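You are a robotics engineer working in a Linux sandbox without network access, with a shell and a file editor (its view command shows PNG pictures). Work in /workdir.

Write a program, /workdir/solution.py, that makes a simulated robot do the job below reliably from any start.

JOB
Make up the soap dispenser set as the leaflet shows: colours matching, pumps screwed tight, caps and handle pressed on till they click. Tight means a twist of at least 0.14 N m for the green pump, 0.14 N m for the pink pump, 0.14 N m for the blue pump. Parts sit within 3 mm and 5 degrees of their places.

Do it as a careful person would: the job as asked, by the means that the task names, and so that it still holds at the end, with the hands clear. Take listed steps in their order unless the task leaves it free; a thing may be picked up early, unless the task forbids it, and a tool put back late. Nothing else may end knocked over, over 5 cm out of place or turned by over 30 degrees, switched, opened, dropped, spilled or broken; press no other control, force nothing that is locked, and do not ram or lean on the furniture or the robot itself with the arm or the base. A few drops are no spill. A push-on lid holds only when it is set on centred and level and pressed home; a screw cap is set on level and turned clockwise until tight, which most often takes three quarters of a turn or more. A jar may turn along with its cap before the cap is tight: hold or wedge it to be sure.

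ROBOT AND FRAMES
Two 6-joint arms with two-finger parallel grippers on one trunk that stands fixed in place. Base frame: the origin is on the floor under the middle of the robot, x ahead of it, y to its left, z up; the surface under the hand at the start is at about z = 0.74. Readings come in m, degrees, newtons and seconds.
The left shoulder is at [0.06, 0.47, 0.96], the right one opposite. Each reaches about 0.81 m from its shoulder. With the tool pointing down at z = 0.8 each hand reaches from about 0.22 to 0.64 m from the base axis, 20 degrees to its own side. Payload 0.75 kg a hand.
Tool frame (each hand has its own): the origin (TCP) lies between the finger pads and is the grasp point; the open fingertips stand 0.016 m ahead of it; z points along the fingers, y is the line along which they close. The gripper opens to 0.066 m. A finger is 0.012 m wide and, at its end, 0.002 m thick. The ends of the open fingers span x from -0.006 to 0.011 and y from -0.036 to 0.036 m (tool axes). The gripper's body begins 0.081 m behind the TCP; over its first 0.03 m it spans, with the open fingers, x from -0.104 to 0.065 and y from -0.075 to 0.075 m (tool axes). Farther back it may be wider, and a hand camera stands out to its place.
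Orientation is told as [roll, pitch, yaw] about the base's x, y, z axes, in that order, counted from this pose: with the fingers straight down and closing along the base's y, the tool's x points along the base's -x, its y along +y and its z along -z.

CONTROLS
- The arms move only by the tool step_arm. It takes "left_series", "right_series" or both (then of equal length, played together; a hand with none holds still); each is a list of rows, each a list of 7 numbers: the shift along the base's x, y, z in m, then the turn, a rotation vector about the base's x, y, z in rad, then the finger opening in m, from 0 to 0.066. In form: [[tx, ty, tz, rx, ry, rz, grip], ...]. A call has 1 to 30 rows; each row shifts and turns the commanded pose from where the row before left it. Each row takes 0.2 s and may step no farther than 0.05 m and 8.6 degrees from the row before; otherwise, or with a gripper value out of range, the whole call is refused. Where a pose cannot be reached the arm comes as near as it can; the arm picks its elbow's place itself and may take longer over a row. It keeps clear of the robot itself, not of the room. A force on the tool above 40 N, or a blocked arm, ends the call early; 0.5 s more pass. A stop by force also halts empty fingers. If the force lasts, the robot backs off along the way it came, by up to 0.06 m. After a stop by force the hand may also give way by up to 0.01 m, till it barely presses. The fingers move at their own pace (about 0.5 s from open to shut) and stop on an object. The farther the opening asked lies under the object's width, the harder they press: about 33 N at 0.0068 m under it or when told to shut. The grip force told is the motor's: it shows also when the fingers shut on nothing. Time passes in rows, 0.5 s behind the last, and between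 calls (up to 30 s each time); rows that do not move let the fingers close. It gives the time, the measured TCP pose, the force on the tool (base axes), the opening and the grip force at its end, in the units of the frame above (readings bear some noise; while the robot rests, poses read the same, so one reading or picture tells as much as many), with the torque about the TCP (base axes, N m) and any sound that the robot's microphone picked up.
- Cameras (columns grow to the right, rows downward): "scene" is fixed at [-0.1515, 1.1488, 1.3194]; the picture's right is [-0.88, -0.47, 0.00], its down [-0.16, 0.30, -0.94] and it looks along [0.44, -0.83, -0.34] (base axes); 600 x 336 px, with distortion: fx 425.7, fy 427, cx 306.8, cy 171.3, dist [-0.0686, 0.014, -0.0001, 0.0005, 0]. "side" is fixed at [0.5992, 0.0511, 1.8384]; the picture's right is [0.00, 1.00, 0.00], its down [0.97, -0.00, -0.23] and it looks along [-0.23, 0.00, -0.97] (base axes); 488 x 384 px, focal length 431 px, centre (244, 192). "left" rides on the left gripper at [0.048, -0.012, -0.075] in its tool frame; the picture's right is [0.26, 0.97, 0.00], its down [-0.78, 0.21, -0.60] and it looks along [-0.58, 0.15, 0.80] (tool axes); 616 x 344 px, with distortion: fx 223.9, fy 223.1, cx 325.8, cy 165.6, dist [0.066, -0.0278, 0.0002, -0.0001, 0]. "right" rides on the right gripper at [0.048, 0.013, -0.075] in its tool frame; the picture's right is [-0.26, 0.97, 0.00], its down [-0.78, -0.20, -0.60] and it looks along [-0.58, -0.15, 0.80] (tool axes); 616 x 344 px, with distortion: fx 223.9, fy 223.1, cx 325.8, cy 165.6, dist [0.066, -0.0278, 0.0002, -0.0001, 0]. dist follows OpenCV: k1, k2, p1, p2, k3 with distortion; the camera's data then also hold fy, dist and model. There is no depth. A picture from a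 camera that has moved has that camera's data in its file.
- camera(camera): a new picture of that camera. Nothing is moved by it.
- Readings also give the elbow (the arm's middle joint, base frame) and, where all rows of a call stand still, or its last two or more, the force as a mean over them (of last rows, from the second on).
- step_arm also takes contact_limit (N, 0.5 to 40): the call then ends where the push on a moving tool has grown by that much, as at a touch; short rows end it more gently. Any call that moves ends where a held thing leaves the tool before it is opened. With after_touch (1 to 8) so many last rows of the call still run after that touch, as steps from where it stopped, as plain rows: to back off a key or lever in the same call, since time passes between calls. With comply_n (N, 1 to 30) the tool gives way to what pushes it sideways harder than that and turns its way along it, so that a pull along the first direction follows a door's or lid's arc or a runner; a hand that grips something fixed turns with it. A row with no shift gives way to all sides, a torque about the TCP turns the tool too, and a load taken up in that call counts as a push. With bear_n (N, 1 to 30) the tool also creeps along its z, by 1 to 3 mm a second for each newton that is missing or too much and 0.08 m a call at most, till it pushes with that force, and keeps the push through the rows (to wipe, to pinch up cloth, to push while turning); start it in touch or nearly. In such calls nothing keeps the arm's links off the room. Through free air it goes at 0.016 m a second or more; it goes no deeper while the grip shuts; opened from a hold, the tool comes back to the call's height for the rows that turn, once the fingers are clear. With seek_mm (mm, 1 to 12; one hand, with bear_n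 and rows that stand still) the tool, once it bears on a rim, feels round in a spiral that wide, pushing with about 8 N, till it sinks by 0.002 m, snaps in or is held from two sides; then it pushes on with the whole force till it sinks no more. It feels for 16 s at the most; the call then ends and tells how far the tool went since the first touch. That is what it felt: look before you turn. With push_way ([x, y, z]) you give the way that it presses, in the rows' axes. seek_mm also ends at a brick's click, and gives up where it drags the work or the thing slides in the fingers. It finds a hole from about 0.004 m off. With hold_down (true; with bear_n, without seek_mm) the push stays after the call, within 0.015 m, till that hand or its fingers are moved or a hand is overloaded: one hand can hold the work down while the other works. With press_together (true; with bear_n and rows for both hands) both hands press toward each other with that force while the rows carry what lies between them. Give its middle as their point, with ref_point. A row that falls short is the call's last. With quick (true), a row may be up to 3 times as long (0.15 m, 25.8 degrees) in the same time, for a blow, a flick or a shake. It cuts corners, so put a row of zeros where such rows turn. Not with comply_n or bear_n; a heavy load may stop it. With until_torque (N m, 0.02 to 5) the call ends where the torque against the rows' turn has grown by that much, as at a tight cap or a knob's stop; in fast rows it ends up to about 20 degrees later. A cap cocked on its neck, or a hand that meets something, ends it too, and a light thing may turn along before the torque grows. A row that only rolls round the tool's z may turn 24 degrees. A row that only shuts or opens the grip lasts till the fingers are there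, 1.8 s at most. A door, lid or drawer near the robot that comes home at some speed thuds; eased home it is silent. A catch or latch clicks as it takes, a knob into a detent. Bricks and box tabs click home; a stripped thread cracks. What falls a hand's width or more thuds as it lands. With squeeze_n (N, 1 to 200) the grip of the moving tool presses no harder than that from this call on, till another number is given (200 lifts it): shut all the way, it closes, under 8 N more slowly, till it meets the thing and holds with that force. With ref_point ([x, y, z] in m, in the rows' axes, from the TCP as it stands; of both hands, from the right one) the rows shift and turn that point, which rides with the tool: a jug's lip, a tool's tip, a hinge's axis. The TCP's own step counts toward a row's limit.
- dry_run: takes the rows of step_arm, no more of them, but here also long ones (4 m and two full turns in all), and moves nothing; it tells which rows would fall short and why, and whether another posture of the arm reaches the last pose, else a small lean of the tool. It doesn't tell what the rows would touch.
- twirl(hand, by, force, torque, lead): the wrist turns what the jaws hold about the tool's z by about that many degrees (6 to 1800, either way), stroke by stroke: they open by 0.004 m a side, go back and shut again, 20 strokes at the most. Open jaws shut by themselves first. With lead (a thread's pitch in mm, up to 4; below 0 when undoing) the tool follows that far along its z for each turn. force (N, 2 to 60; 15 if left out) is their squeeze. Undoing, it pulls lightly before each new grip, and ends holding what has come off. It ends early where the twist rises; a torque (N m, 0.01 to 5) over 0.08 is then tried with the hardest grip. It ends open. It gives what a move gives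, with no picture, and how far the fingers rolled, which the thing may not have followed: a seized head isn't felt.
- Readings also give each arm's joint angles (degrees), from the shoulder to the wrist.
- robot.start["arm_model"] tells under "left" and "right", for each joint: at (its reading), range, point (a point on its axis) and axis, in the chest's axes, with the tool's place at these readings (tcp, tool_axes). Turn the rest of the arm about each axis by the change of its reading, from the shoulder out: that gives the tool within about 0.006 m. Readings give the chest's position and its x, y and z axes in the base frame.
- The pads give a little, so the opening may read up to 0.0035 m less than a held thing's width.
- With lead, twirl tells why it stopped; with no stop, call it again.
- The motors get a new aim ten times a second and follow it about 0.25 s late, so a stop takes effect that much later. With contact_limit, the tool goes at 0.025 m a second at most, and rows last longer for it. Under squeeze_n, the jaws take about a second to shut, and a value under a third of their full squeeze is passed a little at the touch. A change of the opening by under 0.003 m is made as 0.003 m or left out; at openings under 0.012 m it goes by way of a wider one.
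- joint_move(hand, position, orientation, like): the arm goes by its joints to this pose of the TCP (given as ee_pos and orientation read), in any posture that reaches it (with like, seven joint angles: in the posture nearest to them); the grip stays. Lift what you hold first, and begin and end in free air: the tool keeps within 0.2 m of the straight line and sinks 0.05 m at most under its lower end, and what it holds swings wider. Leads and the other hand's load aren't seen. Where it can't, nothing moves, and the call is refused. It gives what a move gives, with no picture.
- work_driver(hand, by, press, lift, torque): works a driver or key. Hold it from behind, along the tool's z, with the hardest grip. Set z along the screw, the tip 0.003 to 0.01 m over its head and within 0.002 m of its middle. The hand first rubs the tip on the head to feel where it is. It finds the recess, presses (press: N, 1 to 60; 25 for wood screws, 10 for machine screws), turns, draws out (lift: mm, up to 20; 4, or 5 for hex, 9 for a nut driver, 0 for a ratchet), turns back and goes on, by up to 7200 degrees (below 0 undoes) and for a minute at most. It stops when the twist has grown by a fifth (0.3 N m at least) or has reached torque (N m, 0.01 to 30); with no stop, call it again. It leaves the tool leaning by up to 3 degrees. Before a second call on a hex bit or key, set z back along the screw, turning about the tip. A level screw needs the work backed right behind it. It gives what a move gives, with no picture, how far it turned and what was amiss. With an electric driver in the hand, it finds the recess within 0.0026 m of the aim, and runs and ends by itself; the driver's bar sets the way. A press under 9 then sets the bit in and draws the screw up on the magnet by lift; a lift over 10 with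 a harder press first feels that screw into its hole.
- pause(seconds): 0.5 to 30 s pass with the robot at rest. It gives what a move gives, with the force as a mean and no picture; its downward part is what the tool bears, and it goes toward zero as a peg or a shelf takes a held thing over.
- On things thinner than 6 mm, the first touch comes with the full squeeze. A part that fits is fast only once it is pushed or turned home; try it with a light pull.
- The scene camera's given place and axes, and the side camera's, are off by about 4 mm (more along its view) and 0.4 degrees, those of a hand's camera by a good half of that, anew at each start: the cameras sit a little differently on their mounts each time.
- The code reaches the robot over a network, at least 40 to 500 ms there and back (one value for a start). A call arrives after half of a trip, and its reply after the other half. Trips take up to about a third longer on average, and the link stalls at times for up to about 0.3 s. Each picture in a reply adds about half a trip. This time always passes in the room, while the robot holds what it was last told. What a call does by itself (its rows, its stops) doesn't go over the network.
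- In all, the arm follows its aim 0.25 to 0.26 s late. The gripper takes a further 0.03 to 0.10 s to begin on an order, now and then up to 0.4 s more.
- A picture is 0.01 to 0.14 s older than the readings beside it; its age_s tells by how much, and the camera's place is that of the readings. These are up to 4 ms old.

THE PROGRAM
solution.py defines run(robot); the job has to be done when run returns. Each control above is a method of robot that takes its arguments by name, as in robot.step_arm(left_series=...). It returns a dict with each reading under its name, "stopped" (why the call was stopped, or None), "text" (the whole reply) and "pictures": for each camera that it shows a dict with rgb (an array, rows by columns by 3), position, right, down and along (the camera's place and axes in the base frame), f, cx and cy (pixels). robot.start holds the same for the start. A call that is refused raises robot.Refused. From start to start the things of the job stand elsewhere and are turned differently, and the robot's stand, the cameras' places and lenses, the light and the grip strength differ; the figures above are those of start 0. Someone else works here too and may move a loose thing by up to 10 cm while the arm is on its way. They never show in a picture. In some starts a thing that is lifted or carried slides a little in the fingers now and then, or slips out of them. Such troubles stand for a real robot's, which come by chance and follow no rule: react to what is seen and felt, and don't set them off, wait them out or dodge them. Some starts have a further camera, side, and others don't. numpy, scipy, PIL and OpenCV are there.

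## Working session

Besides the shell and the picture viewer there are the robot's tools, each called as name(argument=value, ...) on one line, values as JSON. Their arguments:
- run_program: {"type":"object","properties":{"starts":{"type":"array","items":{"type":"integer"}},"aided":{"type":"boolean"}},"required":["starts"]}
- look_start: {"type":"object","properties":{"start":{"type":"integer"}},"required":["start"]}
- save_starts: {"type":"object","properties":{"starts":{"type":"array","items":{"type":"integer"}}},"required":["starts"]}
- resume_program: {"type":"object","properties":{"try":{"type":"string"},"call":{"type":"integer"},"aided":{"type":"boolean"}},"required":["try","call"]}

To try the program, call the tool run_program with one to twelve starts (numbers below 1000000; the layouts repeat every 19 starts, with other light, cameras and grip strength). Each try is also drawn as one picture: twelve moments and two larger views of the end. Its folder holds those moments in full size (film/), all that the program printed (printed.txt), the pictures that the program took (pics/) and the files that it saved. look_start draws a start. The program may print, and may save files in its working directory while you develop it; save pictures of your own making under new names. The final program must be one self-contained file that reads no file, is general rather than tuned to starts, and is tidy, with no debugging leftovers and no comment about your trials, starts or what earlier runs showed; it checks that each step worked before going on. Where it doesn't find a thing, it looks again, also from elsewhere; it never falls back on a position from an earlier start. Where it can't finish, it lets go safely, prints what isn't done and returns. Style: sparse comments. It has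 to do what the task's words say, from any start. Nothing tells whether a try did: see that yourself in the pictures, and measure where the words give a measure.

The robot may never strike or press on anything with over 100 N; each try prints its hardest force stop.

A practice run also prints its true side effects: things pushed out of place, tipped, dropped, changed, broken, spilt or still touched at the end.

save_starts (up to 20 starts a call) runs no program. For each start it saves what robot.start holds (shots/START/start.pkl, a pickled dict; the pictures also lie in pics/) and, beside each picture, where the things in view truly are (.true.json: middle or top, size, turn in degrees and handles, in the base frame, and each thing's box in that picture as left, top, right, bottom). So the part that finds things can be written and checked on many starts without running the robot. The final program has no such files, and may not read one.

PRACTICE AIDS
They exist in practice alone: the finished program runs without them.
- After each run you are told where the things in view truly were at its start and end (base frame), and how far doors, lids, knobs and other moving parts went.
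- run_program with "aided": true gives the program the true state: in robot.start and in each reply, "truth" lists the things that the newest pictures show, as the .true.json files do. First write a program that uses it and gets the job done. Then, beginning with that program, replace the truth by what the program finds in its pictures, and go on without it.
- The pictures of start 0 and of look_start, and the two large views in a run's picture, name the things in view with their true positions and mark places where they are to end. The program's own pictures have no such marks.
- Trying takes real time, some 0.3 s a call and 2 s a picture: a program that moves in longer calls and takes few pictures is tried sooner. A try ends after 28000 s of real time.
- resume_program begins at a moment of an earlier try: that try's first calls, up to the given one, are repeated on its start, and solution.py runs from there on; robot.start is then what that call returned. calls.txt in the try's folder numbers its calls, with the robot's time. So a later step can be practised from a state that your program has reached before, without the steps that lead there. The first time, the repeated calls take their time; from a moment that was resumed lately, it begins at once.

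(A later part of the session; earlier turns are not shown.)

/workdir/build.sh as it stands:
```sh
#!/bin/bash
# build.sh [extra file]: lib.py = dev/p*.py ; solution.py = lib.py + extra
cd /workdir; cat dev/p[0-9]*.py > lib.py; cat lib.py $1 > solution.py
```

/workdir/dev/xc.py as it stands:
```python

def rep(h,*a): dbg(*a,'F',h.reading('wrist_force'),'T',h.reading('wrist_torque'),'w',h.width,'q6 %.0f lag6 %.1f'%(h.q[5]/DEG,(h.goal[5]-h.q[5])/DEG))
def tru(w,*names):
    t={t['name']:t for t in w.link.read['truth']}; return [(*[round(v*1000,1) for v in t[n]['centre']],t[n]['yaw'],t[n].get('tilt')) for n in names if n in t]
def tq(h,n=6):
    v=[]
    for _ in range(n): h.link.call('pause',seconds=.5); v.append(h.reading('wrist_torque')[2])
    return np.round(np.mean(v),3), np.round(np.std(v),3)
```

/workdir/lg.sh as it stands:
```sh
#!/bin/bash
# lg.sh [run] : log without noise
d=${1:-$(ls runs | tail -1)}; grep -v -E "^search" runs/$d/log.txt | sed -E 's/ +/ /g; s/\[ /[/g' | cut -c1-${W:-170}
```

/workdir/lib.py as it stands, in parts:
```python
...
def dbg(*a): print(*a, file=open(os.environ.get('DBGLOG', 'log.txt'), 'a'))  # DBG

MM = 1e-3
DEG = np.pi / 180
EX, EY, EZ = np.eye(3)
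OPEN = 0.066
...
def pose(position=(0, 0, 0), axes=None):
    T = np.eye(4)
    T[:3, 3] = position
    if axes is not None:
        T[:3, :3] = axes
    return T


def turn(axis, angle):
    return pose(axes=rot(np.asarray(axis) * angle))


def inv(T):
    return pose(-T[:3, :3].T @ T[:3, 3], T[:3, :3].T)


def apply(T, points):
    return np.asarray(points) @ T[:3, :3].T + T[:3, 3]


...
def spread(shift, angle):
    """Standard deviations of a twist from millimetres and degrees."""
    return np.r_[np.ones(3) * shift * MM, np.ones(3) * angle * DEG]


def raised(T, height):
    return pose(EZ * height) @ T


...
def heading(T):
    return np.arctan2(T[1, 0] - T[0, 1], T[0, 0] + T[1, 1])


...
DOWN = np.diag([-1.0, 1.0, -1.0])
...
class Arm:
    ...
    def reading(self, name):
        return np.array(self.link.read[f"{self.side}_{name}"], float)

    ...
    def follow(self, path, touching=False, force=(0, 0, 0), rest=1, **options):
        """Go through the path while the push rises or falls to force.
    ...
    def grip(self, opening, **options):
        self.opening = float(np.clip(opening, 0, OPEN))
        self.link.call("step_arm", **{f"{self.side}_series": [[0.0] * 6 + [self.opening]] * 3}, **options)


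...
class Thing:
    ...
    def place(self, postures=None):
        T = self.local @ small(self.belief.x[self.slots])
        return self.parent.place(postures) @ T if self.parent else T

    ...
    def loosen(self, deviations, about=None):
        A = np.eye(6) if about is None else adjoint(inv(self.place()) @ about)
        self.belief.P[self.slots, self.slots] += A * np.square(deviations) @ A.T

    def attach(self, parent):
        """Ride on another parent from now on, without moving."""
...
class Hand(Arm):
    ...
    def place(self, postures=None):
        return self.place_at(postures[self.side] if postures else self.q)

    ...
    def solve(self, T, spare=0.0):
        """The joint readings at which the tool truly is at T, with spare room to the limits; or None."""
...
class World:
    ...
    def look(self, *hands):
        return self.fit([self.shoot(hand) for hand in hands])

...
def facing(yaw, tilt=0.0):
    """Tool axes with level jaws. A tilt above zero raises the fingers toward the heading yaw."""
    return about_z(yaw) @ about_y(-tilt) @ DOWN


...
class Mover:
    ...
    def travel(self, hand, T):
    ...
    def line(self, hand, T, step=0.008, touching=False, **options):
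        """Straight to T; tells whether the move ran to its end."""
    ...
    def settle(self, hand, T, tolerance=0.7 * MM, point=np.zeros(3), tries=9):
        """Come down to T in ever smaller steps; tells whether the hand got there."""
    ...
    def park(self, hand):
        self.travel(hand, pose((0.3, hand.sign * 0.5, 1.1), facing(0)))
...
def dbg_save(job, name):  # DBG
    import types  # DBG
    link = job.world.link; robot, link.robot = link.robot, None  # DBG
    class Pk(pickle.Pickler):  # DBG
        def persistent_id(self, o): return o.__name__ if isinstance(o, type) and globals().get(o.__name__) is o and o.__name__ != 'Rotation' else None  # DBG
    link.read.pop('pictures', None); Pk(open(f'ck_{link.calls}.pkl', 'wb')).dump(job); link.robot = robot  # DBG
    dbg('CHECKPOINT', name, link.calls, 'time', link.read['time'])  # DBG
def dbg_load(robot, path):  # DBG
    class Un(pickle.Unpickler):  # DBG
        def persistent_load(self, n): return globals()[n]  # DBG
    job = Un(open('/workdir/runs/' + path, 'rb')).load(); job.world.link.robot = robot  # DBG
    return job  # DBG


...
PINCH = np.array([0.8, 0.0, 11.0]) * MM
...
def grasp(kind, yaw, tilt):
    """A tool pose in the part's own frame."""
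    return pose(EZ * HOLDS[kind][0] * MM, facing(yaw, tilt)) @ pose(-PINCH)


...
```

```bash
cd /workdir && W=260 ./lg.sh | grep -v settle | sed 's/np.float64//g'
```

```text
grip F [-1.3 -2.5 0.1] T [0.07 -0.05 0.07] w 0.0392 q6 -164 lag6 -0.4
5 0 ((0.045), (0.015)) rel 191.0 [(360.0, -129.0, 808.0, 160.0, 1), (355.0, -72.0, 766.0, -90.0, 0)] [-1.6 0.8 0.2] F [-0.8 -0.9 4.9] T [0.03 0.08 0.05] w 0.0392 q6 -129 lag6 -0.5
18 0 ((0.077), (0.017)) rel 189.0 [(360.0, -128.0, 808.0, 128.0, 0), (355.0, -72.0, 766.0, -90.0, 0)] [-0.6 1.3 -0.1] F [-1.5 -1.3 17.4] T [0.08 -0.13 0.05] w 0.0392 q6 -95 lag6 0.1
30 0 ((0.083), (0.032)) rel 181.0 [(361.0, -128.0, 808.0, 100.0, 0), (355.0, -71.0, 766.0, -90.0, 0)] [-0.6 1.1 -1.7] F [-0.2 -0.8 26.5] T [-0.05 -0.11 0.08] w 0.0389 q6 -59 lag6 -0.3
18 2 ((0.1), (0.032)) rel 182.0 [(360.0, -128.0, 808.0, 64.0, 1), (355.0, -71.0, 766.0, -90.0, 0)] [-1.2 2.8 -1.6] F [0.4 -3.2 16.3] T [-0.1 0.02 0.09] w 0.0389 q6 -25 lag6 0.1
18 4 ((0.065), (0.02)) rel 182.0 [(360.0, -126.0, 808.0, 28.0, 1), (355.0, -70.0, 766.0, -90.0, 0)] [-0.5 5.4 -1.7] F [-1.3 -6. 17.6] T [-0.12 0.03 0.03] w 0.0389 q6 11 lag6 -0.4
18 6 ((0.128), (0.02)) rel 176.0 [(361.0, -125.0, 808.0, 0.0, 2), (355.0, -69.0, 766.0, -90.0, 0)] [-0.8 7.4 -1.9] F [1.1 -5.9 16.2] T [-0.29 -0.08 0.12] w 0.0389 q6 45 lag6 0.2
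18 8 ((0.125), (0.019)) rel 176.0 [(360.0, -123.0, 808.0, -35.0, 2), (355.0, -67.0, 766.0, -90.0, 0)] [-2.2 9.6 -1.8] F [0.6 -7.1 16.6] T [-0.35 0.02 0.11] w 0.0389 q6 80 lag6 0.1
25 8 ((0.13), (0.034)) rel 175.0 [(360.0, -121.0, 809.0, -70.0, 3), (355.0, -65.0, 766.0, -90.0, 0)] [-1.7 11.1 -1.9] F [3. -5.6 19.4] T [-0.1 -0.16 0.07] w 0.0389 q6 115 lag6 0.1
25 11 ((0.217), (0.018)) rel 176.0 [(358.0, -119.0, 809.0, -88.0, 5), (354.0, -64.0, 766.0, -90.0, 0)] [-5.2 20.1 -2.1] F [6.3 -3.2 19.1] T [-0.11 -0.3 0.19] w 0.0383 q6 150 lag6 0.1
time: 586.4
left_ee_pos: [0.3726, -0.0015, 0.9954]
left_orientation: [1.4, -36.7, -92.9]
left_wrist_force: [-0.3, -0.4, -0.6]
left_mean force: [-0.03, 0.09, -0.1]
left_wrist_torque: [0.02, -0.04, -0.01]
left_width: 0.066
left_gripper_force: 0.0
left_joint angles: [48.3, 24.0, 0.0, 76.3, 29.5, 54.7, -56.1]
left_elbow: [0.177, 0.3382, 1.21]
right_ee_pos: [0.3568, -0.1129, 0.8645]
right_orientation: [-0.7, 1.2, -101.1]
right_wrist_force: [5.5, -3.2, 18.6]
right_mean force: [5.09, -3.29, 18.6]
right_wrist_torque: [-0.11, -0.29, 0.17]
right_width: 0.0383
right_gripper_force: 29.2
right_joint angles: [49.7, 27.9, 0.0, 88.4, 1.4, 63.0, 150.2]
right_elbow: [0.185, -0.3231, 1.1969]
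chest position: [0.0, -0.0001, 0.9599]
chest axes: [[1.0, 0.0, 0.0001], [0.0, 1.0, 0.0], [-0.0001, 0.0, 1.0]]
relaxed F [1.5 4.9 -0.2] T [0.23 -0.03 0. ] w 0.0381 q6 150 lag6 0.0
```

```bash
cd /workdir && cat > dev/x1.py <<'EOF'
def run(robot):
    m=dbg_load(robot,'016_start1/ck_227.pkl'); w=m.world; h=w.hands[1]; o=w.hands[0]; b=w.bottles['blue']; p=w.pumps['blue']; E6=np.eye(6)[5]*DEG
    T=pose(p.place()[:3,3])@grasp('pump',heading(h.place()@pose(axes=DOWN)),0); m.settle(h,T,.7*MM,PINCH); h.grip(0); rep(h,'grip'); z=h.place()[:3,3]
    for fz,ts in ((2,(.03,.06)),(18,(.06,.09,.12,.15,.2)),(30,(.12,.15,.18,.22,.26)),(39,(.15,.18,.22,.26,.3))):
      for u in ts:
        f=-EZ*fz
        h.follow([h.q-E6*.3]*2,True); h.follow([h.q]*3,force=f); t0=tq(h,3)
        ok=h.follow(np.linspace(h.goal,h.goal+E6*24,13)[1:],True,force=f,rest=0,until_torque=u); t=tru(w,'blue pump','blue bottle','bottle carrier')
        rep(h,fz,u,'ran' if ok else 'STOP',t0,'rel',(t[0][3]-t[1][3])%360,t[1:],((h.place()[:3,3]-z)/MM).round(1))
        if ok: break
    h.follow([h.q]*3,True); rep(h,'relaxed')
EOF
./build.sh "dev/xc.py dev/x1.py"; sed -i 's/sed -E .s\/ +\/ \/g;/sed -E '"'"'s\/np.float64\/\/g; s\/ +\/ \/g;/' lg.sh; cat lg.sh
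```

```text
#!/bin/bash
# lg.sh [run] : log without noise
d=${1:-$(ls runs | tail -1)}; grep -v -E "^search" runs/$d/log.txt | sed -E 's/np.float64//g; s/ +/ /g; s/\[ /[/g' | cut -c1-${W:-170}
```

resume_program(try="016_start1", call=227, aided=true)

```text
start 1: the program ran to its end; ended at 594 s after 82 calls; force stops 2, the hardest at 42 N; side effects: pump bottle2 is still touched; pump head2 is still touched; picture: runs/018_start1/film.png
truly, at the start (base frame, m): green bottle middle [0.492, 0.031, 0.802], turned 68.0 degrees; pink bottle middle [0.32, 0.145, 0.802], turned 23.0 degrees; blue bottle middle [0.435, 0.323, 0.802], turned 153.0 degrees; price ticket middle [0.51, -0.05, 0.77], turned -90.0 degrees; green pump middle [0.47, -0.27, 0.823], turned -90.0 degrees; green cap middle [0.301, -0.262, 0.767], turned 100.0 degrees; pink pump middle [0.47, -0.345, 0.823], turned -90.0 degrees; pink cap middle [0.378, -0.448, 0.767], turned 143.0 degrees; blue pump middle [0.47, -0.42, 0.823], turned -90.0 degrees; blue cap middle [0.572, -0.27, 0.767], turned -100.0 degrees; carrying handle middle [0.505, 0.2, 0.843], turned -90.0 degrees; bottle carrier middle [0.354, -0.07, 0.766], turned -90.0 degrees; pump board middle [0.435, -0.07, 0.788], turned -90.0 degrees
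truly, at the end (base frame, m): green bottle middle [0.361, -0.015, 0.808], turned 68.0 degrees; pink bottle middle [0.36, -0.072, 0.808], turned 9.0 degrees; blue bottle middle [0.36, -0.132, 0.808], turned 101.0 degrees; price ticket middle [0.51, -0.05, 0.77], turned -90.0 degrees; green pump middle [0.47, -0.27, 0.823], turned -90.0 degrees; green cap middle [0.301, -0.262, 0.767], turned 100.0 degrees; pink pump middle [0.47, -0.345, 0.823], turned -90.0 degrees; pink cap middle [0.378, -0.448, 0.767], turned 143.0 degrees; blue pump middle [0.36, -0.132, 0.834], turned -75.0 degrees; blue cap middle [0.572, -0.27, 0.767], turned -100.0 degrees; carrying handle middle [0.505, 0.2, 0.843], turned -90.0 degrees; bottle carrier middle [0.354, -0.073, 0.766], turned -90.0 degrees; pump board middle [0.435, -0.07, 0.788], turned -90.0 degrees; leaflet middle [0.776, -0.167, 0.873], turned -91.0 degrees
```

```bash
cd /workdir && W=300 ./lg.sh | grep -v settle
```

```text
grip F [-1.4 -0.5 3.1] T [0.12 0. -0.05] w 0.0396 q6 -165 lag6 -0.1
 ! 236 ['stopped in row 3 (right hand): the torque grew by the amount asked; the commanded pose is now the measured one']
2 0.03 STOP ((-0.023), (0.009)) rel 191.0 [(361.0, -129.0, 808.0, -166.0, 0), (355.0, -72.0, 766.0, -90.0, 0)] [-0.4 1. -0. ] F [-2.5 -1.3 0.7] T [0.15 -0.06 -0.09] w 0.0396 q6 -164 lag6 0.0
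2 0.06 ran ((-0.003), (0.017)) rel 192.0 [(361.0, -129.0, 808.0, 170.0, 0), (355.0, -72.0, 766.0, -90.0, 0)] [-0.5 1.2 -0.1] F [0.4 1.2 3.2] T [-0.01 0.07 0.04] w 0.0396 q6 -140 lag6 0.3
 ! 248 ['stopped in row 3 (right hand): the torque grew by the amount asked; the commanded pose is now the measured one']
18 0.06 STOP ((0.003), (0.021)) rel 191.0 [(360.0, -129.0, 808.0, 169.0, 0), (355.0, -72.0, 766.0, -90.0, 0)] [-0.8 0.5 -0.1] F [-2.1 -0.5 0.4] T [0.1 -0.08 -0.09] w 0.0396 q6 -139 lag6 0.0
18 0.09 ran ((0.023), (0.012)) rel 192.0 [(360.0, -129.0, 808.0, 146.0, 0), (355.0, -72.0, 766.0, -90.0, 0)] [-0.8 0.9 -0.4] F [0.6 1.3 18.2] T [0.08 0.03 0.17] w 0.0396 q6 -116 lag6 0.3
 ! 260 ['stopped in row 3 (right hand): the torque grew by the amount asked; the commanded pose is now the measured one']
30 0.12 STOP ((0.027), (0.026)) rel 188.0 [(360.0, -130.0, 808.0, 144.0, 0), (355.0, -72.0, 766.0, -90.0, 0)] [-1.1 0.8 -2.1] F [-1.7 -1.3 0.6] T [0.11 -0.02 -0.07] w 0.0389 q6 -113 lag6 0.0
 ! 266 ['stopped in row 3 (right hand): the torque grew by the amount asked; the commanded pose is now the measured one']
30 0.15 STOP ((-0.003), (0.017)) rel 187.0 [(360.0, -130.0, 808.0, 143.0, 0), (355.0, -72.0, 766.0, -90.0, 0)] [-1.1 0.7 -2.7] F [-2.1 -1.1 2.4] T [0.03 -0.04 -0.09] w 0.0389 q6 -111 lag6 0.0
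 ! 272 ['stopped in row 4 (right hand): the torque grew by the amount asked; the commanded pose is now the measured one']
30 0.18 STOP ((0.0), (0.008)) rel 185.0 [(361.0, -130.0, 808.0, 140.0, 0), (355.0, -72.0, 766.0, -90.0, 0)] [-0.7 0.9 -2.9] F [-1.5 -1.3 1.8] T [0.09 -0.07 -0.09] w 0.0387 q6 -107 lag6 0.0
30 0.22 ran ((0.0), (0.008)) rel 184.0 [(361.0, -131.0, 808.0, 118.0, 0), (355.0, -72.0, 766.0, -90.0, 0)] [-0.2 0. -3.6] F [0.6 -1. 26.6] T [-0.06 0.02 0.21] w 0.0387 q6 -84 lag6 0.3
 ! 284 ['stopped in row 3 (right hand): the torque grew by the amount asked; the commanded pose is now the measured one']
39 0.15 STOP ((-0.023), (0.005)) rel 184.0 [(360.0, -131.0, 808.0, 117.0, 0), (355.0, -72.0, 766.0, -90.0, 0)] [-1. -0.4 -4.9] F [-2.1 -1. 2.1] T [0.04 -0.05 -0.06] w 0.0387 q6 -83 lag6 0.0
 ! 290 ['stopped in row 3 (right hand): the torque grew by the amount asked; the commanded pose is now the measured one']
39 0.18 STOP ((0.02), (0.008)) rel 185.0 [(360.0, -131.0, 808.0, 116.0, 0), (355.0, -72.0, 766.0, -90.0, 0)] [-1.1 -0.5 -4.9] F [-1.9 -1. 1.9] T [0.14 -0.04 -0.07] w 0.0387 q6 -83 lag6 0.0
 ! 296 ['stopped in row 5 (right hand): the torque grew by the amount asked; the commanded pose is now the measured one']
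39 0.22 STOP ((0.073), (0.017)) rel 185.0 [(360.0, -131.0, 808.0, 110.0, 0), (355.0, -72.0, 766.0, -90.0, 0)] [-1.5 -0.8 -5.1] F [-0.8 -0.2 2.4] T [0.07 0. -0.07] w 0.0387 q6 -76 lag6 0.0
 ! 302 ['stops so far: 1, the hardest at 40 N', 'stopped in row 4 (right hand): the force on the tool passed its limit at 40 N (the readings are from after the stop); the commanded pose is now the measured one']
39 0.26 STOP ((0.033), (0.024)) rel 184.0 [(360.0, -132.0, 808.0, 106.0, 0), (354.0, -73.0, 766.0, -90.0, 0)] [-1.6 -0.7 -4.9] F [-1.5 -1. 1.1] T [0.08 0.03 -0.07] w 0.0387 q6 -72 lag6 0.0
 ! 303 ['stops so far: 1, the hardest at 40 N']
 ! 304 ['stops so far: 1, the hardest at 40 N']
 ! 305 ['stops so far: 1, the hardest at 40 N']
 ! 306 ['stops so far: 1, the hardest at 40 N']
 ! 307 ['stops so far: 1, the hardest at 40 N']
 ! 308 ['stops so far: 2, the hardest at 42 N', 'stopped in row 4 (right hand): the force on the tool passed its limit at 42 N (the readings are from after the stop); the commanded pose is now the measured one']
39 0.3 STOP ((0.023), (0.012)) rel 184.0 [(360.0, -132.0, 808.0, 101.0, 1), (354.0, -73.0, 766.0, -90.0, 0)] [-1.7 -1.1 -4.7] F [-1.3 -1.2 1. ] T [0.1 0.02 -0.03] w 0.0387 q6 -66 lag6 0.0
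 ! 309 ['stops so far: 2, the hardest at 42 N']
relaxed F [-1.3 -1.6 -0.7] T [0.1 0.06 -0.06] w 0.0387 q6 -66 lag6 0.0
```

```bash
cd /workdir && cat > dev/x1.py <<'EOF'
def run(robot):
    m=dbg_load(robot,'016_start1/ck_227.pkl'); w=m.world; h=w.hands[1]; o=w.hands[0]; b=w.bottles['blue']; p=w.pumps['blue']; E6=np.eye(6)[5]*DEG
    m.park(o)
    T=pose(p.place()[:3,3])@grasp('pump',heading(h.place()@pose(axes=DOWN)),0); m.settle(h,T,.7*MM,PINCH); h.grip(0); rep(h,'grip')
    b.attach(h); m.line(h,raised(h.place(),.13)); m.line(h,pose((0,.06,0.02))@h.place())
    G=pose(b.place()[:3,3]+EZ*.04,facing(-60*DEG,88*DEG))@pose(-PINCH*.3); o.opening=OPEN
    m.travel(o,G@pose((0,0,-.06))); b.loosen(spread(1,1)); w.look(o); G=pose(apply(b.place(),EZ*.04),facing(-60*DEG,88*DEG))@pose(-PINCH*.3)
    m.line(o,G); m.settle(o,G); o.grip(0); rep(o,'hold'); w.look(o); dbg_save(m,'held')
    for k in range(40):
        h.follow([h.goal+E6*1.5,h.goal+E6*3],True); t=tru(w,'blue pump','blue bottle')
        rep(h,'rel',(t[0][3]-t[1][3])%360,t[0][3],t[1][3],'dz',t[0][2]-t[1][2],o.reading('wrist_torque')[2])
EOF
./build.sh "dev/xc.py dev/x1.py"
```

```text
(no output)
```

resume_program(try="016_start1", call=227, aided=true)

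```text
start 1: the program crashed; ended at 492 s after 9 calls; force stops 0; side effects: pump head2 is still touched; picture: runs/019_start1/film.png
truly, at the start (base frame, m): green bottle middle [0.492, 0.031, 0.802], turned 68.0 degrees; pink bottle middle [0.32, 0.145, 0.802], turned 23.0 degrees; blue bottle middle [0.435, 0.323, 0.802], turned 153.0 degrees; price ticket middle [0.51, -0.05, 0.77], turned -90.0 degrees; green pump middle [0.47, -0.27, 0.823], turned -90.0 degrees; green cap middle [0.301, -0.262, 0.767], turned 100.0 degrees; pink pump middle [0.47, -0.345, 0.823], turned -90.0 degrees; pink cap middle [0.378, -0.448, 0.767], turned 143.0 degrees; blue pump middle [0.47, -0.42, 0.823], turned -90.0 degrees; blue cap middle [0.572, -0.27, 0.767], turned -100.0 degrees; carrying handle middle [0.505, 0.2, 0.843], turned -90.0 degrees; bottle carrier middle [0.354, -0.07, 0.766], turned -90.0 degrees; pump board middle [0.435, -0.07, 0.788], turned -90.0 degrees
truly, at the end (base frame, m): green bottle middle [0.361, -0.014, 0.808], turned 69.0 degrees; pink bottle middle [0.36, -0.072, 0.808], turned 9.0 degrees; blue bottle middle [0.364, -0.072, 0.958], turned -165.0 degrees; price ticket middle [0.51, -0.05, 0.77], turned -90.0 degrees; green pump middle [0.47, -0.27, 0.823], turned -90.0 degrees; green cap middle [0.301, -0.262, 0.767], turned 100.0 degrees; pink pump middle [0.47, -0.345, 0.823], turned -90.0 degrees; pink cap middle [0.378, -0.448, 0.767], turned 143.0 degrees; blue pump middle [0.364, -0.072, 0.983], turned 27.0 degrees; blue cap middle [0.572, -0.27, 0.767], turned -100.0 degrees; carrying handle middle [0.505, 0.2, 0.843], turned -90.0 degrees; bottle carrier middle [0.355, -0.072, 0.766], turned -90.0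 degrees; pump board middle [0.435, -0.07, 0.788], turned -90.0 degrees; orange lead middle [0.54, 0.574, 0.743]
Traceback (most recent call last):
  File "solution.py", line 1338, in run
    m.travel(o,G@pose((0,0,-.06))); b.loosen(spread(1,1)); w.look(o); G=pose(apply(b.place(),EZ*.04),facing(-60*DEG,88*DEG))@pose(-PINCH*.3)
    ~~~~~~~~^^^^^^^^^^^^^^^^^^^^^^
  File "solution.py", line 1059, in travel
    raise Trouble(f"the {hand.side} hand finds no free way")
<run_path>.Trouble: the left hand finds no free way
```

```bash
cd /workdir && W=200 ./lg.sh | grep -v settle
```

```text
travel left 1 31 [300. 500. 1100.] [-0.54 1.81 2.14 0.05 0.24 0.05]
grip F [-4.7 -4.1 -0.3] T [0.11 -0.01 -0.05] w 0.0396 q6 -164 lag6 -0.1
```

```bash
cd /workdir && cat > off.py <<'EOF'
import os; os.environ['DBGLOG']='/tmp/dbg.txt'
from lib import *
import lib
def load(p): return lib.dbg_load(None,p)
EOF
cat > t15.py <<'EOF'
from off import *
m=load('016_start1/ck_227.pkl'); w=m.world; o,h=w.hands
print(o.chain.low/DEG,o.chain.high/DEG,o.chain.upper,o.chain.fore,o.chain.hand,o.chain.crook/DEG,o.chain.shoulder,h.chain.shoulder)
for tilt in (88,80,70,60):
  G=pose((.364,-.072,.945),facing(-60*DEG,tilt*DEG))
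  print(tilt,[None if q is None else q//DEG for q in (o.solve(G),o.solve(G@pose((0,0,-.06))))])
EOF
python3 t15.py
```

```text
[-175. -104.    2. -175. -105. -175.] [175.  70. 178. 175. 126. 175.] 0.3058573901843119 0.30006231695605895 0.19975056946910563 11.214164178886056 [0.06 0.47 0.96] [ 0.06 -0.47  0.96]
88 [None, None]
80 [None, None]
70 [None, None]
60 [None, None]
```

```bash
cd /workdir && cat > t15.py <<'EOF'
from off import *
m=load('016_start1/ck_227.pkl'); w=m.world; o,h=w.hands
for yaw in (-100,-85,-30,-15,0):
 for tilt in (88,70):
  G=pose((.364,-.072,.945),facing(yaw*DEG,tilt*DEG))
  print(yaw,tilt,[None if q is None else q//DEG for q in (o.solve(G),o.solve(G@pose((0,0,-.06))))])
EOF
python3 t15.py
```

```text
-100 88 [array([ -47.,   43.,   84., -109.,   63.,  131.]), array([ -41.,   38.,   94., -106.,   69.,  135.])]
-100 70 [array([-49.,  37.,  81., -85.,  50., 110.]), array([-43.,  30.,  90., -84.,  55., 113.])]
-85 88 [array([ -52.,   38.,   95., -130.,   53.,  146.]), array([ -47.,   31.,  108., -128.,   60.,  149.])]
-85 70 [array([ -53.,   32.,   92., -103.,   34.,  121.]), array([ -48.,   22.,  103., -102.,   39.,  123.])]
-30 88 [array([ -75.,   39.,   91.,  127.,   56., -143.]), array([ -81.,   33.,  103.,  124.,   63., -147.])]
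-30 70 [array([ -74.,   33.,   88.,  101.,   41., -119.]), array([ -79.,   25.,   98.,  100.,   45., -121.])]
-15 88 [array([ -79.,   45.,   78.,  108.,   67., -130.]), array([ -85.,   41.,   86.,  105.,   73., -132.])]
-15 70 [array([ -78.,   40.,   75.,   86.,   57., -111.]), array([ -84.,   34.,   83.,   84.,   62., -113.])]
0 88 [array([ -81.,   55.,   59.,   96.,   80., -117.]), array([ -87.,   53.,   63.,   93.,   86., -118.])]
0 70 [array([ -80.,   50.,   57.,   77.,   74., -105.]), array([ -85.,   46.,   60.,   75.,   79., -106.])]
```

```bash
cd /workdir && sed -i 's/facing(-60\*DEG,88\*DEG)/facing(-90*DEG,88*DEG)/g' dev/x1.py && ./build.sh "dev/xc.py dev/x1.py"
```

```text
(no output)
```

resume_program(try="016_start1", call=227, aided=true)

```text
start 1: the program ran to its end; ended at 565 s after 54 calls; force stops 0; side effects: pump bottle2 is still touched; pump head2 is still touched; picture: runs/020_start1/film.png
truly, at the start (base frame, m): green bottle middle [0.492, 0.031, 0.802], turned 68.0 degrees; pink bottle middle [0.32, 0.145, 0.802], turned 23.0 degrees; blue bottle middle [0.435, 0.323, 0.802], turned 153.0 degrees; price ticket middle [0.51, -0.05, 0.77], turned -90.0 degrees; green pump middle [0.47, -0.27, 0.823], turned -90.0 degrees; green cap middle [0.301, -0.262, 0.767], turned 100.0 degrees; pink pump middle [0.47, -0.345, 0.823], turned -90.0 degrees; pink cap middle [0.378, -0.448, 0.767], turned 143.0 degrees; blue pump middle [0.47, -0.42, 0.823], turned -90.0 degrees; blue cap middle [0.572, -0.27, 0.767], turned -100.0 degrees; carrying handle middle [0.505, 0.2, 0.843], turned -90.0 degrees; bottle carrier middle [0.354, -0.07, 0.766], turned -90.0 degrees; pump board middle [0.435, -0.07, 0.788],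 turned -90.0 degrees
truly, at the end (base frame, m): green bottle middle [0.361, -0.014, 0.808], turned 69.0 degrees; pink bottle middle [0.36, -0.072, 0.808], turned 9.0 degrees; blue bottle middle [0.363, -0.06, 0.954], turned -177.0 degrees; price ticket middle [0.51, -0.05, 0.77], turned -90.0 degrees; green pump middle [0.47, -0.27, 0.823], turned -90.0 degrees; green cap middle [0.301, -0.262, 0.767], turned 100.0 degrees; pink pump middle [0.47, -0.345, 0.823], turned -90.0 degrees; pink cap middle [0.378, -0.448, 0.767], turned 143.0 degrees; blue pump middle [0.363, -0.056, 0.979], turned -1.0 degrees; blue cap middle [0.572, -0.27, 0.767], turned -100.0 degrees; carrying handle middle [0.505, 0.2, 0.843], turned -90.0 degrees; bottle carrier middle [0.355, -0.072, 0.766], turned -90.0 degrees; pump board middle [0.435, -0.07, 0.788], turned -90.0 degrees; leaflet middle [0.776, -0.167, 0.873], turned -91.0 degrees
```

```bash
cd /workdir && W=200 ./lg.sh | grep -v settle
```

```text
travel left 1 31 [300. 500. 1100.] [-0.54 1.81 2.14 0.05 0.24 0.05]
grip F [-3.3 -4.8 0.4] T [0.05 -0.05 -0.02] w 0.0394 q6 -164 lag6 -0.3
travel left 1 44 [367.33 -11.05 948.4 ] [0.69 0.83 3.09 -0.65 0.14 -0.3 ]
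fit 238 ['l'] blbo:63/112 grpu:10/12 pipu:7/11 blpu:0/7
hold F [-2.4 4.4 1.1] T [-0.15 -0.03 -0.18] w 0.0477 q6 141 lag6 -0.2
fit 241 ['l'] blbo:14/154 grpu:18/25 pipu:11/15 blpu:3/11
CHECKPOINT held 241 time 506.1
rel 189.0 24.0 -165.0 dz 26.0 -0.21 F [2. -0.1 1.3] T [-0.07 0.12 0.25] w 0.0394 q6 -158 lag6 0.7
rel 186.0 21.0 -165.0 dz 26.0 -0.24 F [-2.3 -4.3 -1.1] T [-0.01 0.1 0.25] w 0.0394 q6 -155 lag6 0.5
rel 183.0 18.0 -165.0 dz 26.0 -0.26 F [1.2 -0.2 1.1] T [-0.08 0.18 0.29] w 0.0394 q6 -152 lag6 0.8
rel 180.0 15.0 -165.0 dz 26.0 -0.18 F [-1.2 -3.3 0. ] T [-0.03 0.12 0.33] w 0.0394 q6 -149 lag6 0.8
rel 177.0 12.0 -165.0 dz 26.0 -0.25 F [2.7 -0.3 0.6] T [-0.05 0.09 0.35] w 0.0392 q6 -146 lag6 0.8
rel 176.0 10.0 -166.0 dz 26.0 -0.52 F [3.8 2.6 3.1] T [-0.19 0.07 0.63] w 0.0392 q6 -144 lag6 1.4
rel 176.0 6.0 -170.0 dz 25.0 -0.11 F [2.5 3.9 3.9] T [-0.22 0.16 0.13] w 0.0394 q6 -140 lag6 0.5
rel 175.0 3.0 -172.0 dz 25.0 -0.36 F [4.1 5.9 5.2] T [0. 0.22 0.42] w 0.0392 q6 -137 lag6 0.8
rel 176.0 1.0 -175.0 dz 25.0 -0.42 F [-2.3 -3.1 -1.7] T [0.08 0.13 0.57] w 0.0392 q6 -135 lag6 1.3
rel 176.0 -2.0 -178.0 dz 25.0 -0.51 F [1.4 2.9 1.9] T [-0.06 0.22 0.63] w 0.0392 q6 -131 lag6 1.1
rel 176.0 -2.0 -178.0 dz 26.0 -0.58 F [0.3 -1.4 0.6] T [-0.01 0.02 0.65] w 0.0396 q6 -129 lag6 1.6
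rel 176.0 -2.0 -178.0 dz 26.0 -0.57 F [2.6 2.8 2.2] T [-0.03 0.1 0.65] w 0.0396 q6 -126 lag6 1.4
rel 176.0 -2.0 -178.0 dz 26.0 -0.36 F [3.4 2.3 2.3] T [-0.07 0.03 0.35] w 0.0394 q6 -122 lag6 0.9
rel 176.0 -2.0 -178.0 dz 26.0 -0.38 F [0.8 0.2 0.7] T [-0.03 0.03 0.41] w 0.0389 q6 -119 lag6 0.8
rel 176.0 -2.0 -178.0 dz 25.0 -0.43 F [-5.5 -8.2 -6.1] T [0.16 -0.12 0.49] w 0.0385 q6 -116 lag6 1.0
rel 176.0 -2.0 -178.0 dz 25.0 -0.62 F [1.3 -1.4 0. ] T [-0.09 0.06 0.72] w 0.0385 q6 -114 lag6 1.5
rel 176.0 -2.0 -178.0 dz 25.0 -0.45 F [0. -2.9 -1.7] T [0.09 0.08 0.55] w 0.0385 q6 -111 lag6 1.3
rel 176.0 -2.0 -178.0 dz 25.0 -0.31 F [1.5 -0.1 -1.1] T [0.01 0.08 0.43] w 0.0378 q6 -107 lag6 1.1
rel 176.0 -3.0 -179.0 dz 26.0 -0.8 F [2.6 0.5 0.9] T [-0.07 0.03 0.93] w 0.0378 q6 -105 lag6 2.0
rel 176.0 -3.0 -179.0 dz 26.0 -0.44 F [-1.6 -6.2 -2.7] T [0.01 -0.12 0.54] w 0.0367 q6 -101 lag6 0.9
rel 176.0 -3.0 -179.0 dz 25.0 -0.12 F [1.5 -1.4 -1.8] T [0.06 -0.13 0.25] w 0.0359 q6 -98 lag6 0.4
rel 176.0 -3.0 -179.0 dz 26.0 -0.24 F [6.7 3.8 6.3] T [-0.14 0.15 0.31] w 0.0352 q6 -95 lag6 0.7
rel 176.0 -3.0 -179.0 dz 26.0 -0.39 F [1.8 -2. 1.6] T [-0.19 0.12 0.59] w 0.0348 q6 -92 lag6 0.9
rel 176.0 -3.0 -179.0 dz 26.0 -0.23 F [1.4 -4. -0.7] T [-0.01 -0.05 0.36] w 0.0339 q6 -89 lag6 1.0
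rel 176.0 -3.0 -179.0 dz 26.0 -0.02 F [-3. -9.6 -4.5] T [-0.02 0.01 0.07] w 0.0308 q6 -86 lag6 0.2
 ! 267 ['stopped in row 3 (right hand): the held thing left the tool; the commanded pose is now the measured one']
rel 176.0 -2.0 -178.0 dz 26.0 -0.02 F [1.8 1.7 1.5] T [-0.06 0.03 -0.03] w 0.0 q6 -82 lag6 0.0
rel 176.0 -2.0 -178.0 dz 26.0 -0.02 F [4. 4.6 2.6] T [-0.05 0.04 0.07] w 0.0 q6 -80 lag6 0.2
rel 176.0 -2.0 -178.0 dz 25.0 -0.03 F [3.5 3.2 2.4] T [-0.05 -0.01 0.08] w 0.0 q6 -76 lag6 0.1
rel 176.0 -2.0 -178.0 dz 25.0 0.0 F [-0.1 -0.6 -1. ] T [0.08 -0.03 0.07] w 0.0 q6 -73 lag6 0.1
rel 176.0 -2.0 -178.0 dz 25.0 -0.05 F [-4.6 -5.9 -2.3] T [0.03 -0.05 0.04] w 0.0 q6 -70 lag6 -0.2
rel 176.0 -2.0 -178.0 dz 25.0 0.01 F [-2.2 -4.8 -0.7] T [0.05 -0.09 0.08] w 0.0 q6 -68 lag6 0.4
rel 176.0 -2.0 -178.0 dz 25.0 -0.01 F [-3.7 -3.8 -2.1] T [0.05 -0.04 0.01] w 0.0 q6 -64 lag6 0.2
rel 176.0 -2.0 -178.0 dz 25.0 -0.03 F [-5.9 -7.6 -4.2] T [0.08 -0.06 0.06] w 0.0 q6 -62 lag6 0.2
rel 176.0 -2.0 -178.0 dz 25.0 -0.01 F [-4.7 -7.5 -2.6] T [0.04 -0.07 0.09] w 0.0 q6 -58 lag6 0.2
rel 175.0 -2.0 -177.0 dz 25.0 -0.01 F [-3.6 -4.8 -2.5] T [0.07 -0.08 0.09] w 0.0 q6 -55 lag6 0.1
rel 175.0 -2.0 -177.0 dz 25.0 -0.1 F [0.5 -0.3 2.3] T [-0.02 -0.01 0.08] w 0.0 q6 -52 lag6 0.0
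rel 175.0 -2.0 -177.0 dz 25.0 -0.05 F [3. 2.6 2.7] T [-0.01 -0.01 0.07] w 0.0 q6 -50 lag6 0.5
rel 176.0 -1.0 -177.0 dz 25.0 -0.03 F [0.4 0.5 0.6] T [0.05 -0.05 0.11] w 0.0 q6 -47 lag6 0.3
rel 176.0 -1.0 -177.0 dz 25.0 -0.05 F [2.4 2.7 1.9] T [-0.01 -0.05 0.07] w 0.0 q6 -44 lag6 0.2
rel 176.0 -1.0 -177.0 dz 25.0 0.01 F [-3.1 -4.3 -1.6] T [0.05 -0.09 0.08] w 0.0 q6 -41 lag6 0.5
```

```bash
cd /workdir
cat > dev/x1.py <<'EOF'
def run(robot):
    m=dbg_load(robot,'016_start1/ck_227.pkl'); w=m.world; h=w.hands[1]; o=w.hands[0]; b=w.bottles['blue']; p=w.pumps['blue']; E6=np.eye(6)[5]*DEG
    for P,F,tilt,q6 in ((22,4,2,-165),(22,4,2,-60),(22,4,2,30),(22,0,3,-60),(22,0,3,30),(15,2,3,-60),(15,2,3,30),(22,-4,-2,-60),(22,-4,-2,30)):
        h.follow(np.linspace(h.q,np.r_[h.q[:5],q6*DEG],15)[1:]); w.carrier.loosen(spread((2,2,0),(0,0,1))); b.loosen(spread((.3,.3,0),0)); w.look(h)
        T=pose(apply(b.place(),EZ*.095))@grasp('pump',heading(h.place()@pose(axes=DOWN)),0); m.settle(h,T,.7*MM,PINCH); h.grip(0); rep(h,'grip'); z=h.place()[:3,3]
        pivot=pose(apply(b.place(),EZ*.014)); T=pivot@turn(EX,-tilt*DEG)@inv(pivot)@h.place(); f=-EZ*P+EY*F; T0=h.place(); q5=h.q[5]
        for u in (.2,.25,.3,.35,.45):
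            q=np.r_[h.solve(T)[:5],h.q[5]]
            h.follow([h.q]*2,force=-EZ*P); h.follow(np.linspace(h.goal,q,4)[1:],True,force=f); F0=h.reading('wrist_force')
            ok=h.follow(np.linspace(h.goal,h.goal+E6*36,13)[1:],True,force=f,rest=0,until_torque=u); t=tru(w,'blue pump','blue bottle','bottle carrier')
            dbg(P,F,tilt,u,'ran' if ok else 'STOP','rel',(t[0][3]-t[1][3])%360,t[1][3:],t[2:],((h.place()[:3,3]-z)/MM).round(1),F0,h.width)
            if ok: break
        h.follow(np.linspace(h.q,np.r_[h.solve(T0)[:5],h.q[5]-1*DEG],4),True); h.grip(.052); m.line(h,raised(h.place(),.012))
EOF
./build.sh "dev/xc.py dev/x1.py"
```

```text
(no output)
```

resume_program(try="016_start1", call=227, aided=true)

```text
start 1: the program ran to its end; ended at 719 s after 125 calls; force stops 0; side effects: none; picture: runs/021_start1/film.png
truly, at the start (base frame, m): green bottle middle [0.492, 0.031, 0.802], turned 68.0 degrees; pink bottle middle [0.32, 0.145, 0.802], turned 23.0 degrees; blue bottle middle [0.435, 0.323, 0.802], turned 153.0 degrees; price ticket middle [0.51, -0.05, 0.77], turned -90.0 degrees; green pump middle [0.47, -0.27, 0.823], turned -90.0 degrees; green cap middle [0.301, -0.262, 0.767], turned 100.0 degrees; pink pump middle [0.47, -0.345, 0.823], turned -90.0 degrees; pink cap middle [0.378, -0.448, 0.767], turned 143.0 degrees; blue pump middle [0.47, -0.42, 0.823], turned -90.0 degrees; blue cap middle [0.572, -0.27, 0.767], turned -100.0 degrees; carrying handle middle [0.505, 0.2, 0.843], turned -90.0 degrees; bottle carrier middle [0.354, -0.07, 0.766], turned -90.0 degrees; pump board middle [0.435, -0.07, 0.788], turned -90.0 degrees
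truly, at the end (base frame, m): green bottle middle [0.362, -0.012, 0.808], turned 67.0 degrees; pink bottle middle [0.359, -0.069, 0.808], turned 8.0 degrees; blue bottle middle [0.358, -0.127, 0.808], turned 159.0 degrees; price ticket middle [0.51, -0.05, 0.77], turned -90.0 degrees; green pump middle [0.47, -0.27, 0.823], turned -90.0 degrees; green cap middle [0.301, -0.262, 0.767], turned 100.0 degrees; pink pump middle [0.47, -0.345, 0.823], turned -90.0 degrees; pink cap middle [0.378, -0.448, 0.767], turned 143.0 degrees; blue pump middle [0.358, -0.127, 0.834], turned -26.0 degrees; blue cap middle [0.572, -0.27, 0.767], turned -100.0 degrees; carrying handle middle [0.505, 0.2, 0.843], turned -90.0 degrees; bottle carrier middle [0.353, -0.07, 0.766], turned -92.0 degrees; pump board middle [0.435, -0.07, 0.788], turned -90.0 degrees; leaflet middle [0.776, -0.167, 0.873], turned -91.0 degrees
```

```bash
cd /workdir && W=200 ./lg.sh | grep -v -E "settle|torque grew|^fit"
```

```text
grip F [-2.3 -4.9 0.6] T [0.03 -0.04 0. ] w 0.0396 q6 -165 lag6 -0.3
22 4 2 0.2 STOP rel 183.0 (-173.0, 3) [(355.0, -71.0, 766.0, -90.0, 0)] [0.6 6. 0.2] [-2.5 -8.8 20.7] 0.0396
22 4 2 0.25 ran rel 176.0 (159.0, 2) [(355.0, -71.0, 766.0, -90.0, 0)] [-0.3 5.7 -1.4] [-2.2 -7.3 21.1] 0.0392
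grip F [3. 2.8 -0.1] T [0.02 -0.1 -0.05] w 0.0394 q6 -60 lag6 0.3
22 4 2 0.2 STOP rel 176.0 (151.0, 3) [(354.0, -71.0, 766.0, -90.0, 0)] [0.6 6.9 -0.7] [-3.1 -10.1 24.4] 0.0394
22 4 2 0.25 ran rel 176.0 (116.0, 1) [(354.0, -70.0, 766.0, -90.0, 0)] [-1.1 4. -1.9] [3.8 -0.7 16.7] 0.0394
grip F [-2.9 -4. 0.8] T [0.03 -0.02 0.05] w 0.0398 q6 31 lag6 -0.5
22 4 2 0.2 ran rel 175.0 (92.0, 2) [(354.0, -70.0, 766.0, -91.0, 0)] [-0.6 4.4 -3.9] [-2.2 -9.1 22.7] 0.0389
grip F [2. 2.6 6.3] T [-0.02 0.12 -0.02] w 0.0396 q6 -60 lag6 0.2
22 0 3 0.2 ran rel 176.0 (64.0, 0) [(353.0, -69.0, 766.0, -91.0, 0)] [-0.3 3.6 -3.9] [-3. -4.5 20.5] 0.0387
grip F [-1.5 -3.5 0.1] T [0. -0.03 -0.03] w 0.0396 q6 30 lag6 -0.2
22 0 3 0.2 STOP rel 175.0 (41.0, 2) [(353.0, -69.0, 766.0, -91.0, 0)] [0.3 4.6 -2.5] [-3.8 -5.4 22.5] 0.0389
22 0 3 0.25 ran rel 175.0 (6.0, 3) [(353.0, -69.0, 766.0, -91.0, 0)] [-1.3 4.6 -2.5] [2.5 1.9 14.5] 0.0389
grip F [5.6 5. -1. ] T [-0.05 0.04 0.02] w 0.0396 q6 -58 lag6 -0.3
15 2 3 0.2 STOP rel 176.0 (-2.0, 3) [(353.0, -69.0, 766.0, -91.0, 0)] [0.8 5.7 0.5] [-5.7 -10.1 20. ] 0.0396
15 2 3 0.25 ran rel 176.0 (-37.0, 1) [(353.0, -68.0, 766.0, -91.0, 0)] [-1.4 3.4 -0.3] [3.6 0.6 12.3] 0.0396
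grip F [-2.4 -3.2 0.2] T [-0.17 0.05 0.03] w 0.0398 q6 30 lag6 -0.0
15 2 3 0.2 STOP rel 176.0 (-62.0, 3) [(353.0, -68.0, 766.0, -91.0, 0)] [1.4 4.8 0.5] [-2.2 -7.4 17.6] 0.0398
15 2 3 0.25 ran rel 176.0 (-98.0, 3) [(353.0, -67.0, 766.0, -92.0, 0)] [0.8 4.1 0.4] [1.7 -1.7 18.1] 0.0398
grip F [-2. -3. 1.6] T [-0.12 0.06 0.07] w 0.0398 q6 -59 lag6 -0.0
22 -4 -2 0.2 STOP rel 176.0 (-135.0, 5) [(353.0, -68.0, 766.0, -92.0, 0)] [-0.9 -9.5 0.9] [3.8 7.8 14.6] 0.0398
22 -4 -2 0.25 ran rel 176.0 (-169.0, 1) [(353.0, -69.0, 766.0, -92.0, 0)] [2.1 -3.8 -1.9] [-3. 0.5 22.9] 0.04
grip F [3.5 4.1 0.6] T [-0.07 0.18 0.02] w 0.0396 q6 30 lag6 0.0
22 -4 -2 0.2 ran rel 175.0 (157.0, 3) [(353.0, -70.0, 766.0, -92.0, 0)] [-0.7 -5.9 0.6] [2.8 9.4 16.9] 0.0396
```

```bash
cd /workdir && cat > dev/x1.py <<'EOF'
def run(robot):
    m=dbg_load(robot,'016_start1/ck_227.pkl'); w=m.world; h=w.hands[1]; o=w.hands[0]; b=w.bottles['blue']; p=w.pumps['blue']; E6=np.eye(6)[5]*DEG
    for zz,P,F,tilt,q6 in ((.1065,30,0,0,-165),(.1065,30,5,1,-60),(.1065,30,5,1,30),(.1065,30,7,2,-60),(.095,28,7,0,-60),(.095,28,7,0,30),(.095,28,7,1,-150),(.095,28,7,1,30)):
        h.follow(np.linspace(h.q,np.r_[h.q[:5],q6*DEG],15)[1:]); w.carrier.loosen(spread((2,2,0),(0,0,1))); b.loosen(spread((.3,.3,0),0)); w.look(h)
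        T=pose(apply(b.place(),EZ*zz))@grasp('pump',heading(h.place()@pose(axes=DOWN)),0); m.settle(h,T,.7*MM,PINCH); h.grip(0); rep(h,'grip',zz); z=h.place()[:3,3]
        pivot=pose(apply(b.place(),EZ*.014)); T=pivot@turn(EX,-tilt*DEG)@inv(pivot)@h.place(); f=-EZ*P+EY*F; T0=h.place(); q5=h.q[5]
        for u in (.2,.25,.3,.35,.45):
            q=np.r_[h.solve(T)[:5],h.q[5]]
            h.follow([h.q]*2,force=-EZ*P); h.follow(np.linspace(h.goal,q,4)[1:],True,force=f); F0=h.reading('wrist_force')
            ok=h.follow(np.linspace(h.goal,h.goal+E6*36,13)[1:],True,force=f,rest=0,until_torque=u); t=tru(w,'blue pump','blue bottle','bottle carrier')
            dbg(P,F,tilt,u,'ran' if ok else 'STOP','rel',(t[0][3]-t[1][3])%360,t[1][3:],t[2:],((h.place()[:3,3]-z)/MM).round(1),F0,h.width)
            if ok: break
        h.follow(np.linspace(h.q,np.r_[h.solve(T0)[:5],h.q[5]-1*DEG],4),True); h.grip(.052); m.line(h,raised(h.place(),.012))
EOF
./build.sh "dev/xc.py dev/x1.py"
```

```text
(no output)
```

resume_program(try="016_start1", call=227, aided=true)

```text
start 1: the program ran to its end; ended at 718 s after 134 calls; force stops 0; side effects: none; picture: runs/022_start1/film.png
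truly, at the start (base frame, m): green bottle middle [0.492, 0.031, 0.802], turned 68.0 degrees; pink bottle middle [0.32, 0.145, 0.802], turned 23.0 degrees; blue bottle middle [0.435, 0.323, 0.802], turned 153.0 degrees; price ticket middle [0.51, -0.05, 0.77], turned -90.0 degrees; green pump middle [0.47, -0.27, 0.823], turned -90.0 degrees; green cap middle [0.301, -0.262, 0.767], turned 100.0 degrees; pink pump middle [0.47, -0.345, 0.823], turned -90.0 degrees; pink cap middle [0.378, -0.448, 0.767], turned 143.0 degrees; blue pump middle [0.47, -0.42, 0.823], turned -90.0 degrees; blue cap middle [0.572, -0.27, 0.767], turned -100.0 degrees; carrying handle middle [0.505, 0.2, 0.843], turned -90.0 degrees; bottle carrier middle [0.354, -0.07, 0.766], turned -90.0 degrees; pump board middle [0.435, -0.07, 0.788], turned -90.0 degrees
truly, at the end (base frame, m): green bottle middle [0.359, -0.006, 0.808], turned 66.0 degrees; pink bottle middle [0.355, -0.063, 0.808], turned 7.0 degrees; blue bottle middle [0.352, -0.122, 0.808], turned -128.0 degrees; price ticket middle [0.51, -0.049, 0.77], turned -90.0 degrees; green pump middle [0.47, -0.269, 0.823], turned -90.0 degrees; green cap middle [0.301, -0.261, 0.767], turned 100.0 degrees; pink pump middle [0.47, -0.344, 0.823], turned -90.0 degrees; pink cap middle [0.378, -0.447, 0.767], turned 143.0 degrees; blue pump middle [0.352, -0.122, 0.834], turned 48.0 degrees; blue cap middle [0.572, -0.269, 0.767], turned -100.0 degrees; carrying handle middle [0.505, 0.201, 0.843], turned -90.0 degrees; bottle carrier middle [0.349, -0.063, 0.766], turned -93.0 degrees; pump board middle [0.435, -0.069, 0.788], turned -90.0 degrees; leaflet middle [0.776, -0.167, 0.873], turned -91.0 degrees
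```

```bash
cd /workdir && W=200 ./lg.sh | grep -v -E "settle|torque grew|^fit"
```

```text
grip 0.1065 F [-3. -3.8 0.2] T [0.05 0.01 0.01] w 0.0306 q6 -165 lag6 -0.0
30 0 0 0.2 ran rel 180.0 (172.0, 0) [(355.0, -72.0, 766.0, -90.0, 0)] [0.3 0.1 -1. ] [-3.4 -3.6 28. ] 0.0304
grip 0.1065 F [4.9 4.9 0.4] T [-0.05 0.01 -0.02] w 0.0304 q6 -60 lag6 0.0
30 5 1 0.2 STOP rel 177.0 (168.0, 1) [(355.0, -71.0, 766.0, -90.0, 0)] [-0.4 4. -0.4] [-4.9 -12.6 28.6] 0.0304
30 5 1 0.25 ran rel 175.0 (134.0, 0) [(355.0, -71.0, 766.0, -90.0, 0)] [-1.6 2.5 -1. ] [4.1 -0.9 25.3] 0.0304
grip 0.1065 F [-2.5 -4.4 0.6] T [0.03 -0.02 0.05] w 0.0304 q6 31 lag6 -0.2
30 5 1 0.2 STOP rel 175.0 (117.0, 2) [(355.0, -70.0, 766.0, -90.0, 0)] [0. 4.2 -1.3] [-2.6 -11.1 26.8] 0.0306
30 5 1 0.25 STOP rel 176.0 (93.0, 2) [(355.0, -70.0, 766.0, -90.0, 0)] [-0.5 3.9 -1.3] [-3.1 -8.8 24. ] 0.0306
30 5 1 0.3 ran rel 176.0 (58.0, 2) [(355.0, -69.0, 766.0, -90.0, 0)] [-1. 3.2 -1.7] [2.6 -3.7 26.3] 0.0306
grip 0.1065 F [-1.6 -3.2 0.9] T [0. -0.02 0.06] w 0.0304 q6 -60 lag6 -0.5
30 7 2 0.2 STOP rel 176.0 (58.0, 2) [(354.0, -69.0, 766.0, -90.0, 0)] [0.3 4.7 0. ] [-5.5 -16.8 29.7] 0.0306
30 7 2 0.25 STOP rel 176.0 (55.0, 2) [(355.0, -68.0, 766.0, -90.0, 0)] [0. 5.9 0.1] [-5.2 -14.2 32.9] 0.0306
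30 7 2 0.3 STOP rel 175.0 (53.0, 2) [(355.0, -68.0, 766.0, -90.0, 0)] [0.6 6.1 -0.1] [-3.9 -13.3 29.4] 0.0306
30 7 2 0.35 ran rel 175.0 (19.0, 2) [(355.0, -66.0, 766.0, -91.0, 0)] [-1.2 7.3 -0.5] [-0.2 -9.1 30.3] 0.0306
grip 0.095 F [-1.2 -1.5 0.9] T [-0.06 -0.01 -0.06] w 0.0398 q6 -59 lag6 0.2
28 7 0 0.2 STOP rel 176.0 (12.0, 4) [(355.0, -66.0, 766.0, -91.0, 0)] [-1.5 5.8 -1.7] [-0.8 -9.8 23.8] 0.0398
28 7 0 0.25 ran rel 176.0 (-24.0, 1) [(354.0, -65.0, 766.0, -91.0, 0)] [-1.7 2.4 -4. ] [4. -2.4 17.6] 0.0396
grip 0.095 F [2.1 3.1 -0.4] T [0.07 0.1 -0.08] w 0.0396 q6 29 lag6 0.3
28 7 0 0.2 ran rel 176.0 (-57.0, 1) [(353.0, -65.0, 766.0, -91.0, 0)] [-1.2 3.2 -1.3] [3.9 -4.2 19.9] 0.0396
grip 0.095 F [-4.2 -3.8 0. ] T [0.03 -0.05 -0.02] w 0.0396 q6 -149 lag6 -0.0
28 7 1 0.2 STOP rel 176.0 (-58.0, 3) [(353.0, -65.0, 766.0, -91.0, 0)] [0. 5.3 -4.6] [-1.1 -11.9 24.6] 0.0387
28 7 1 0.25 ran rel 176.0 (-93.0, 2) [(352.0, -64.0, 766.0, -92.0, 0)] [-0.6 4.2 -6. ] [2.7 -4.9 15.3] 0.0385
grip 0.095 F [4.8 3.1 1.1] T [-0.11 0.01 0.07] w 0.0398 q6 30 lag6 -0.0
28 7 1 0.2 STOP rel 175.0 (-93.0, 1) [(351.0, -64.0, 766.0, -92.0, 0)] [1.3 3.5 -7.8] [-1.3 -11.5 25.4] 0.0396
28 7 1 0.25 ran rel 175.0 (-128.0, 1) [(351.0, -63.0, 766.0, -92.0, 0)] [-0.7 2.3 -7.9] [4.6 -2.8 14.3] 0.0396
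```

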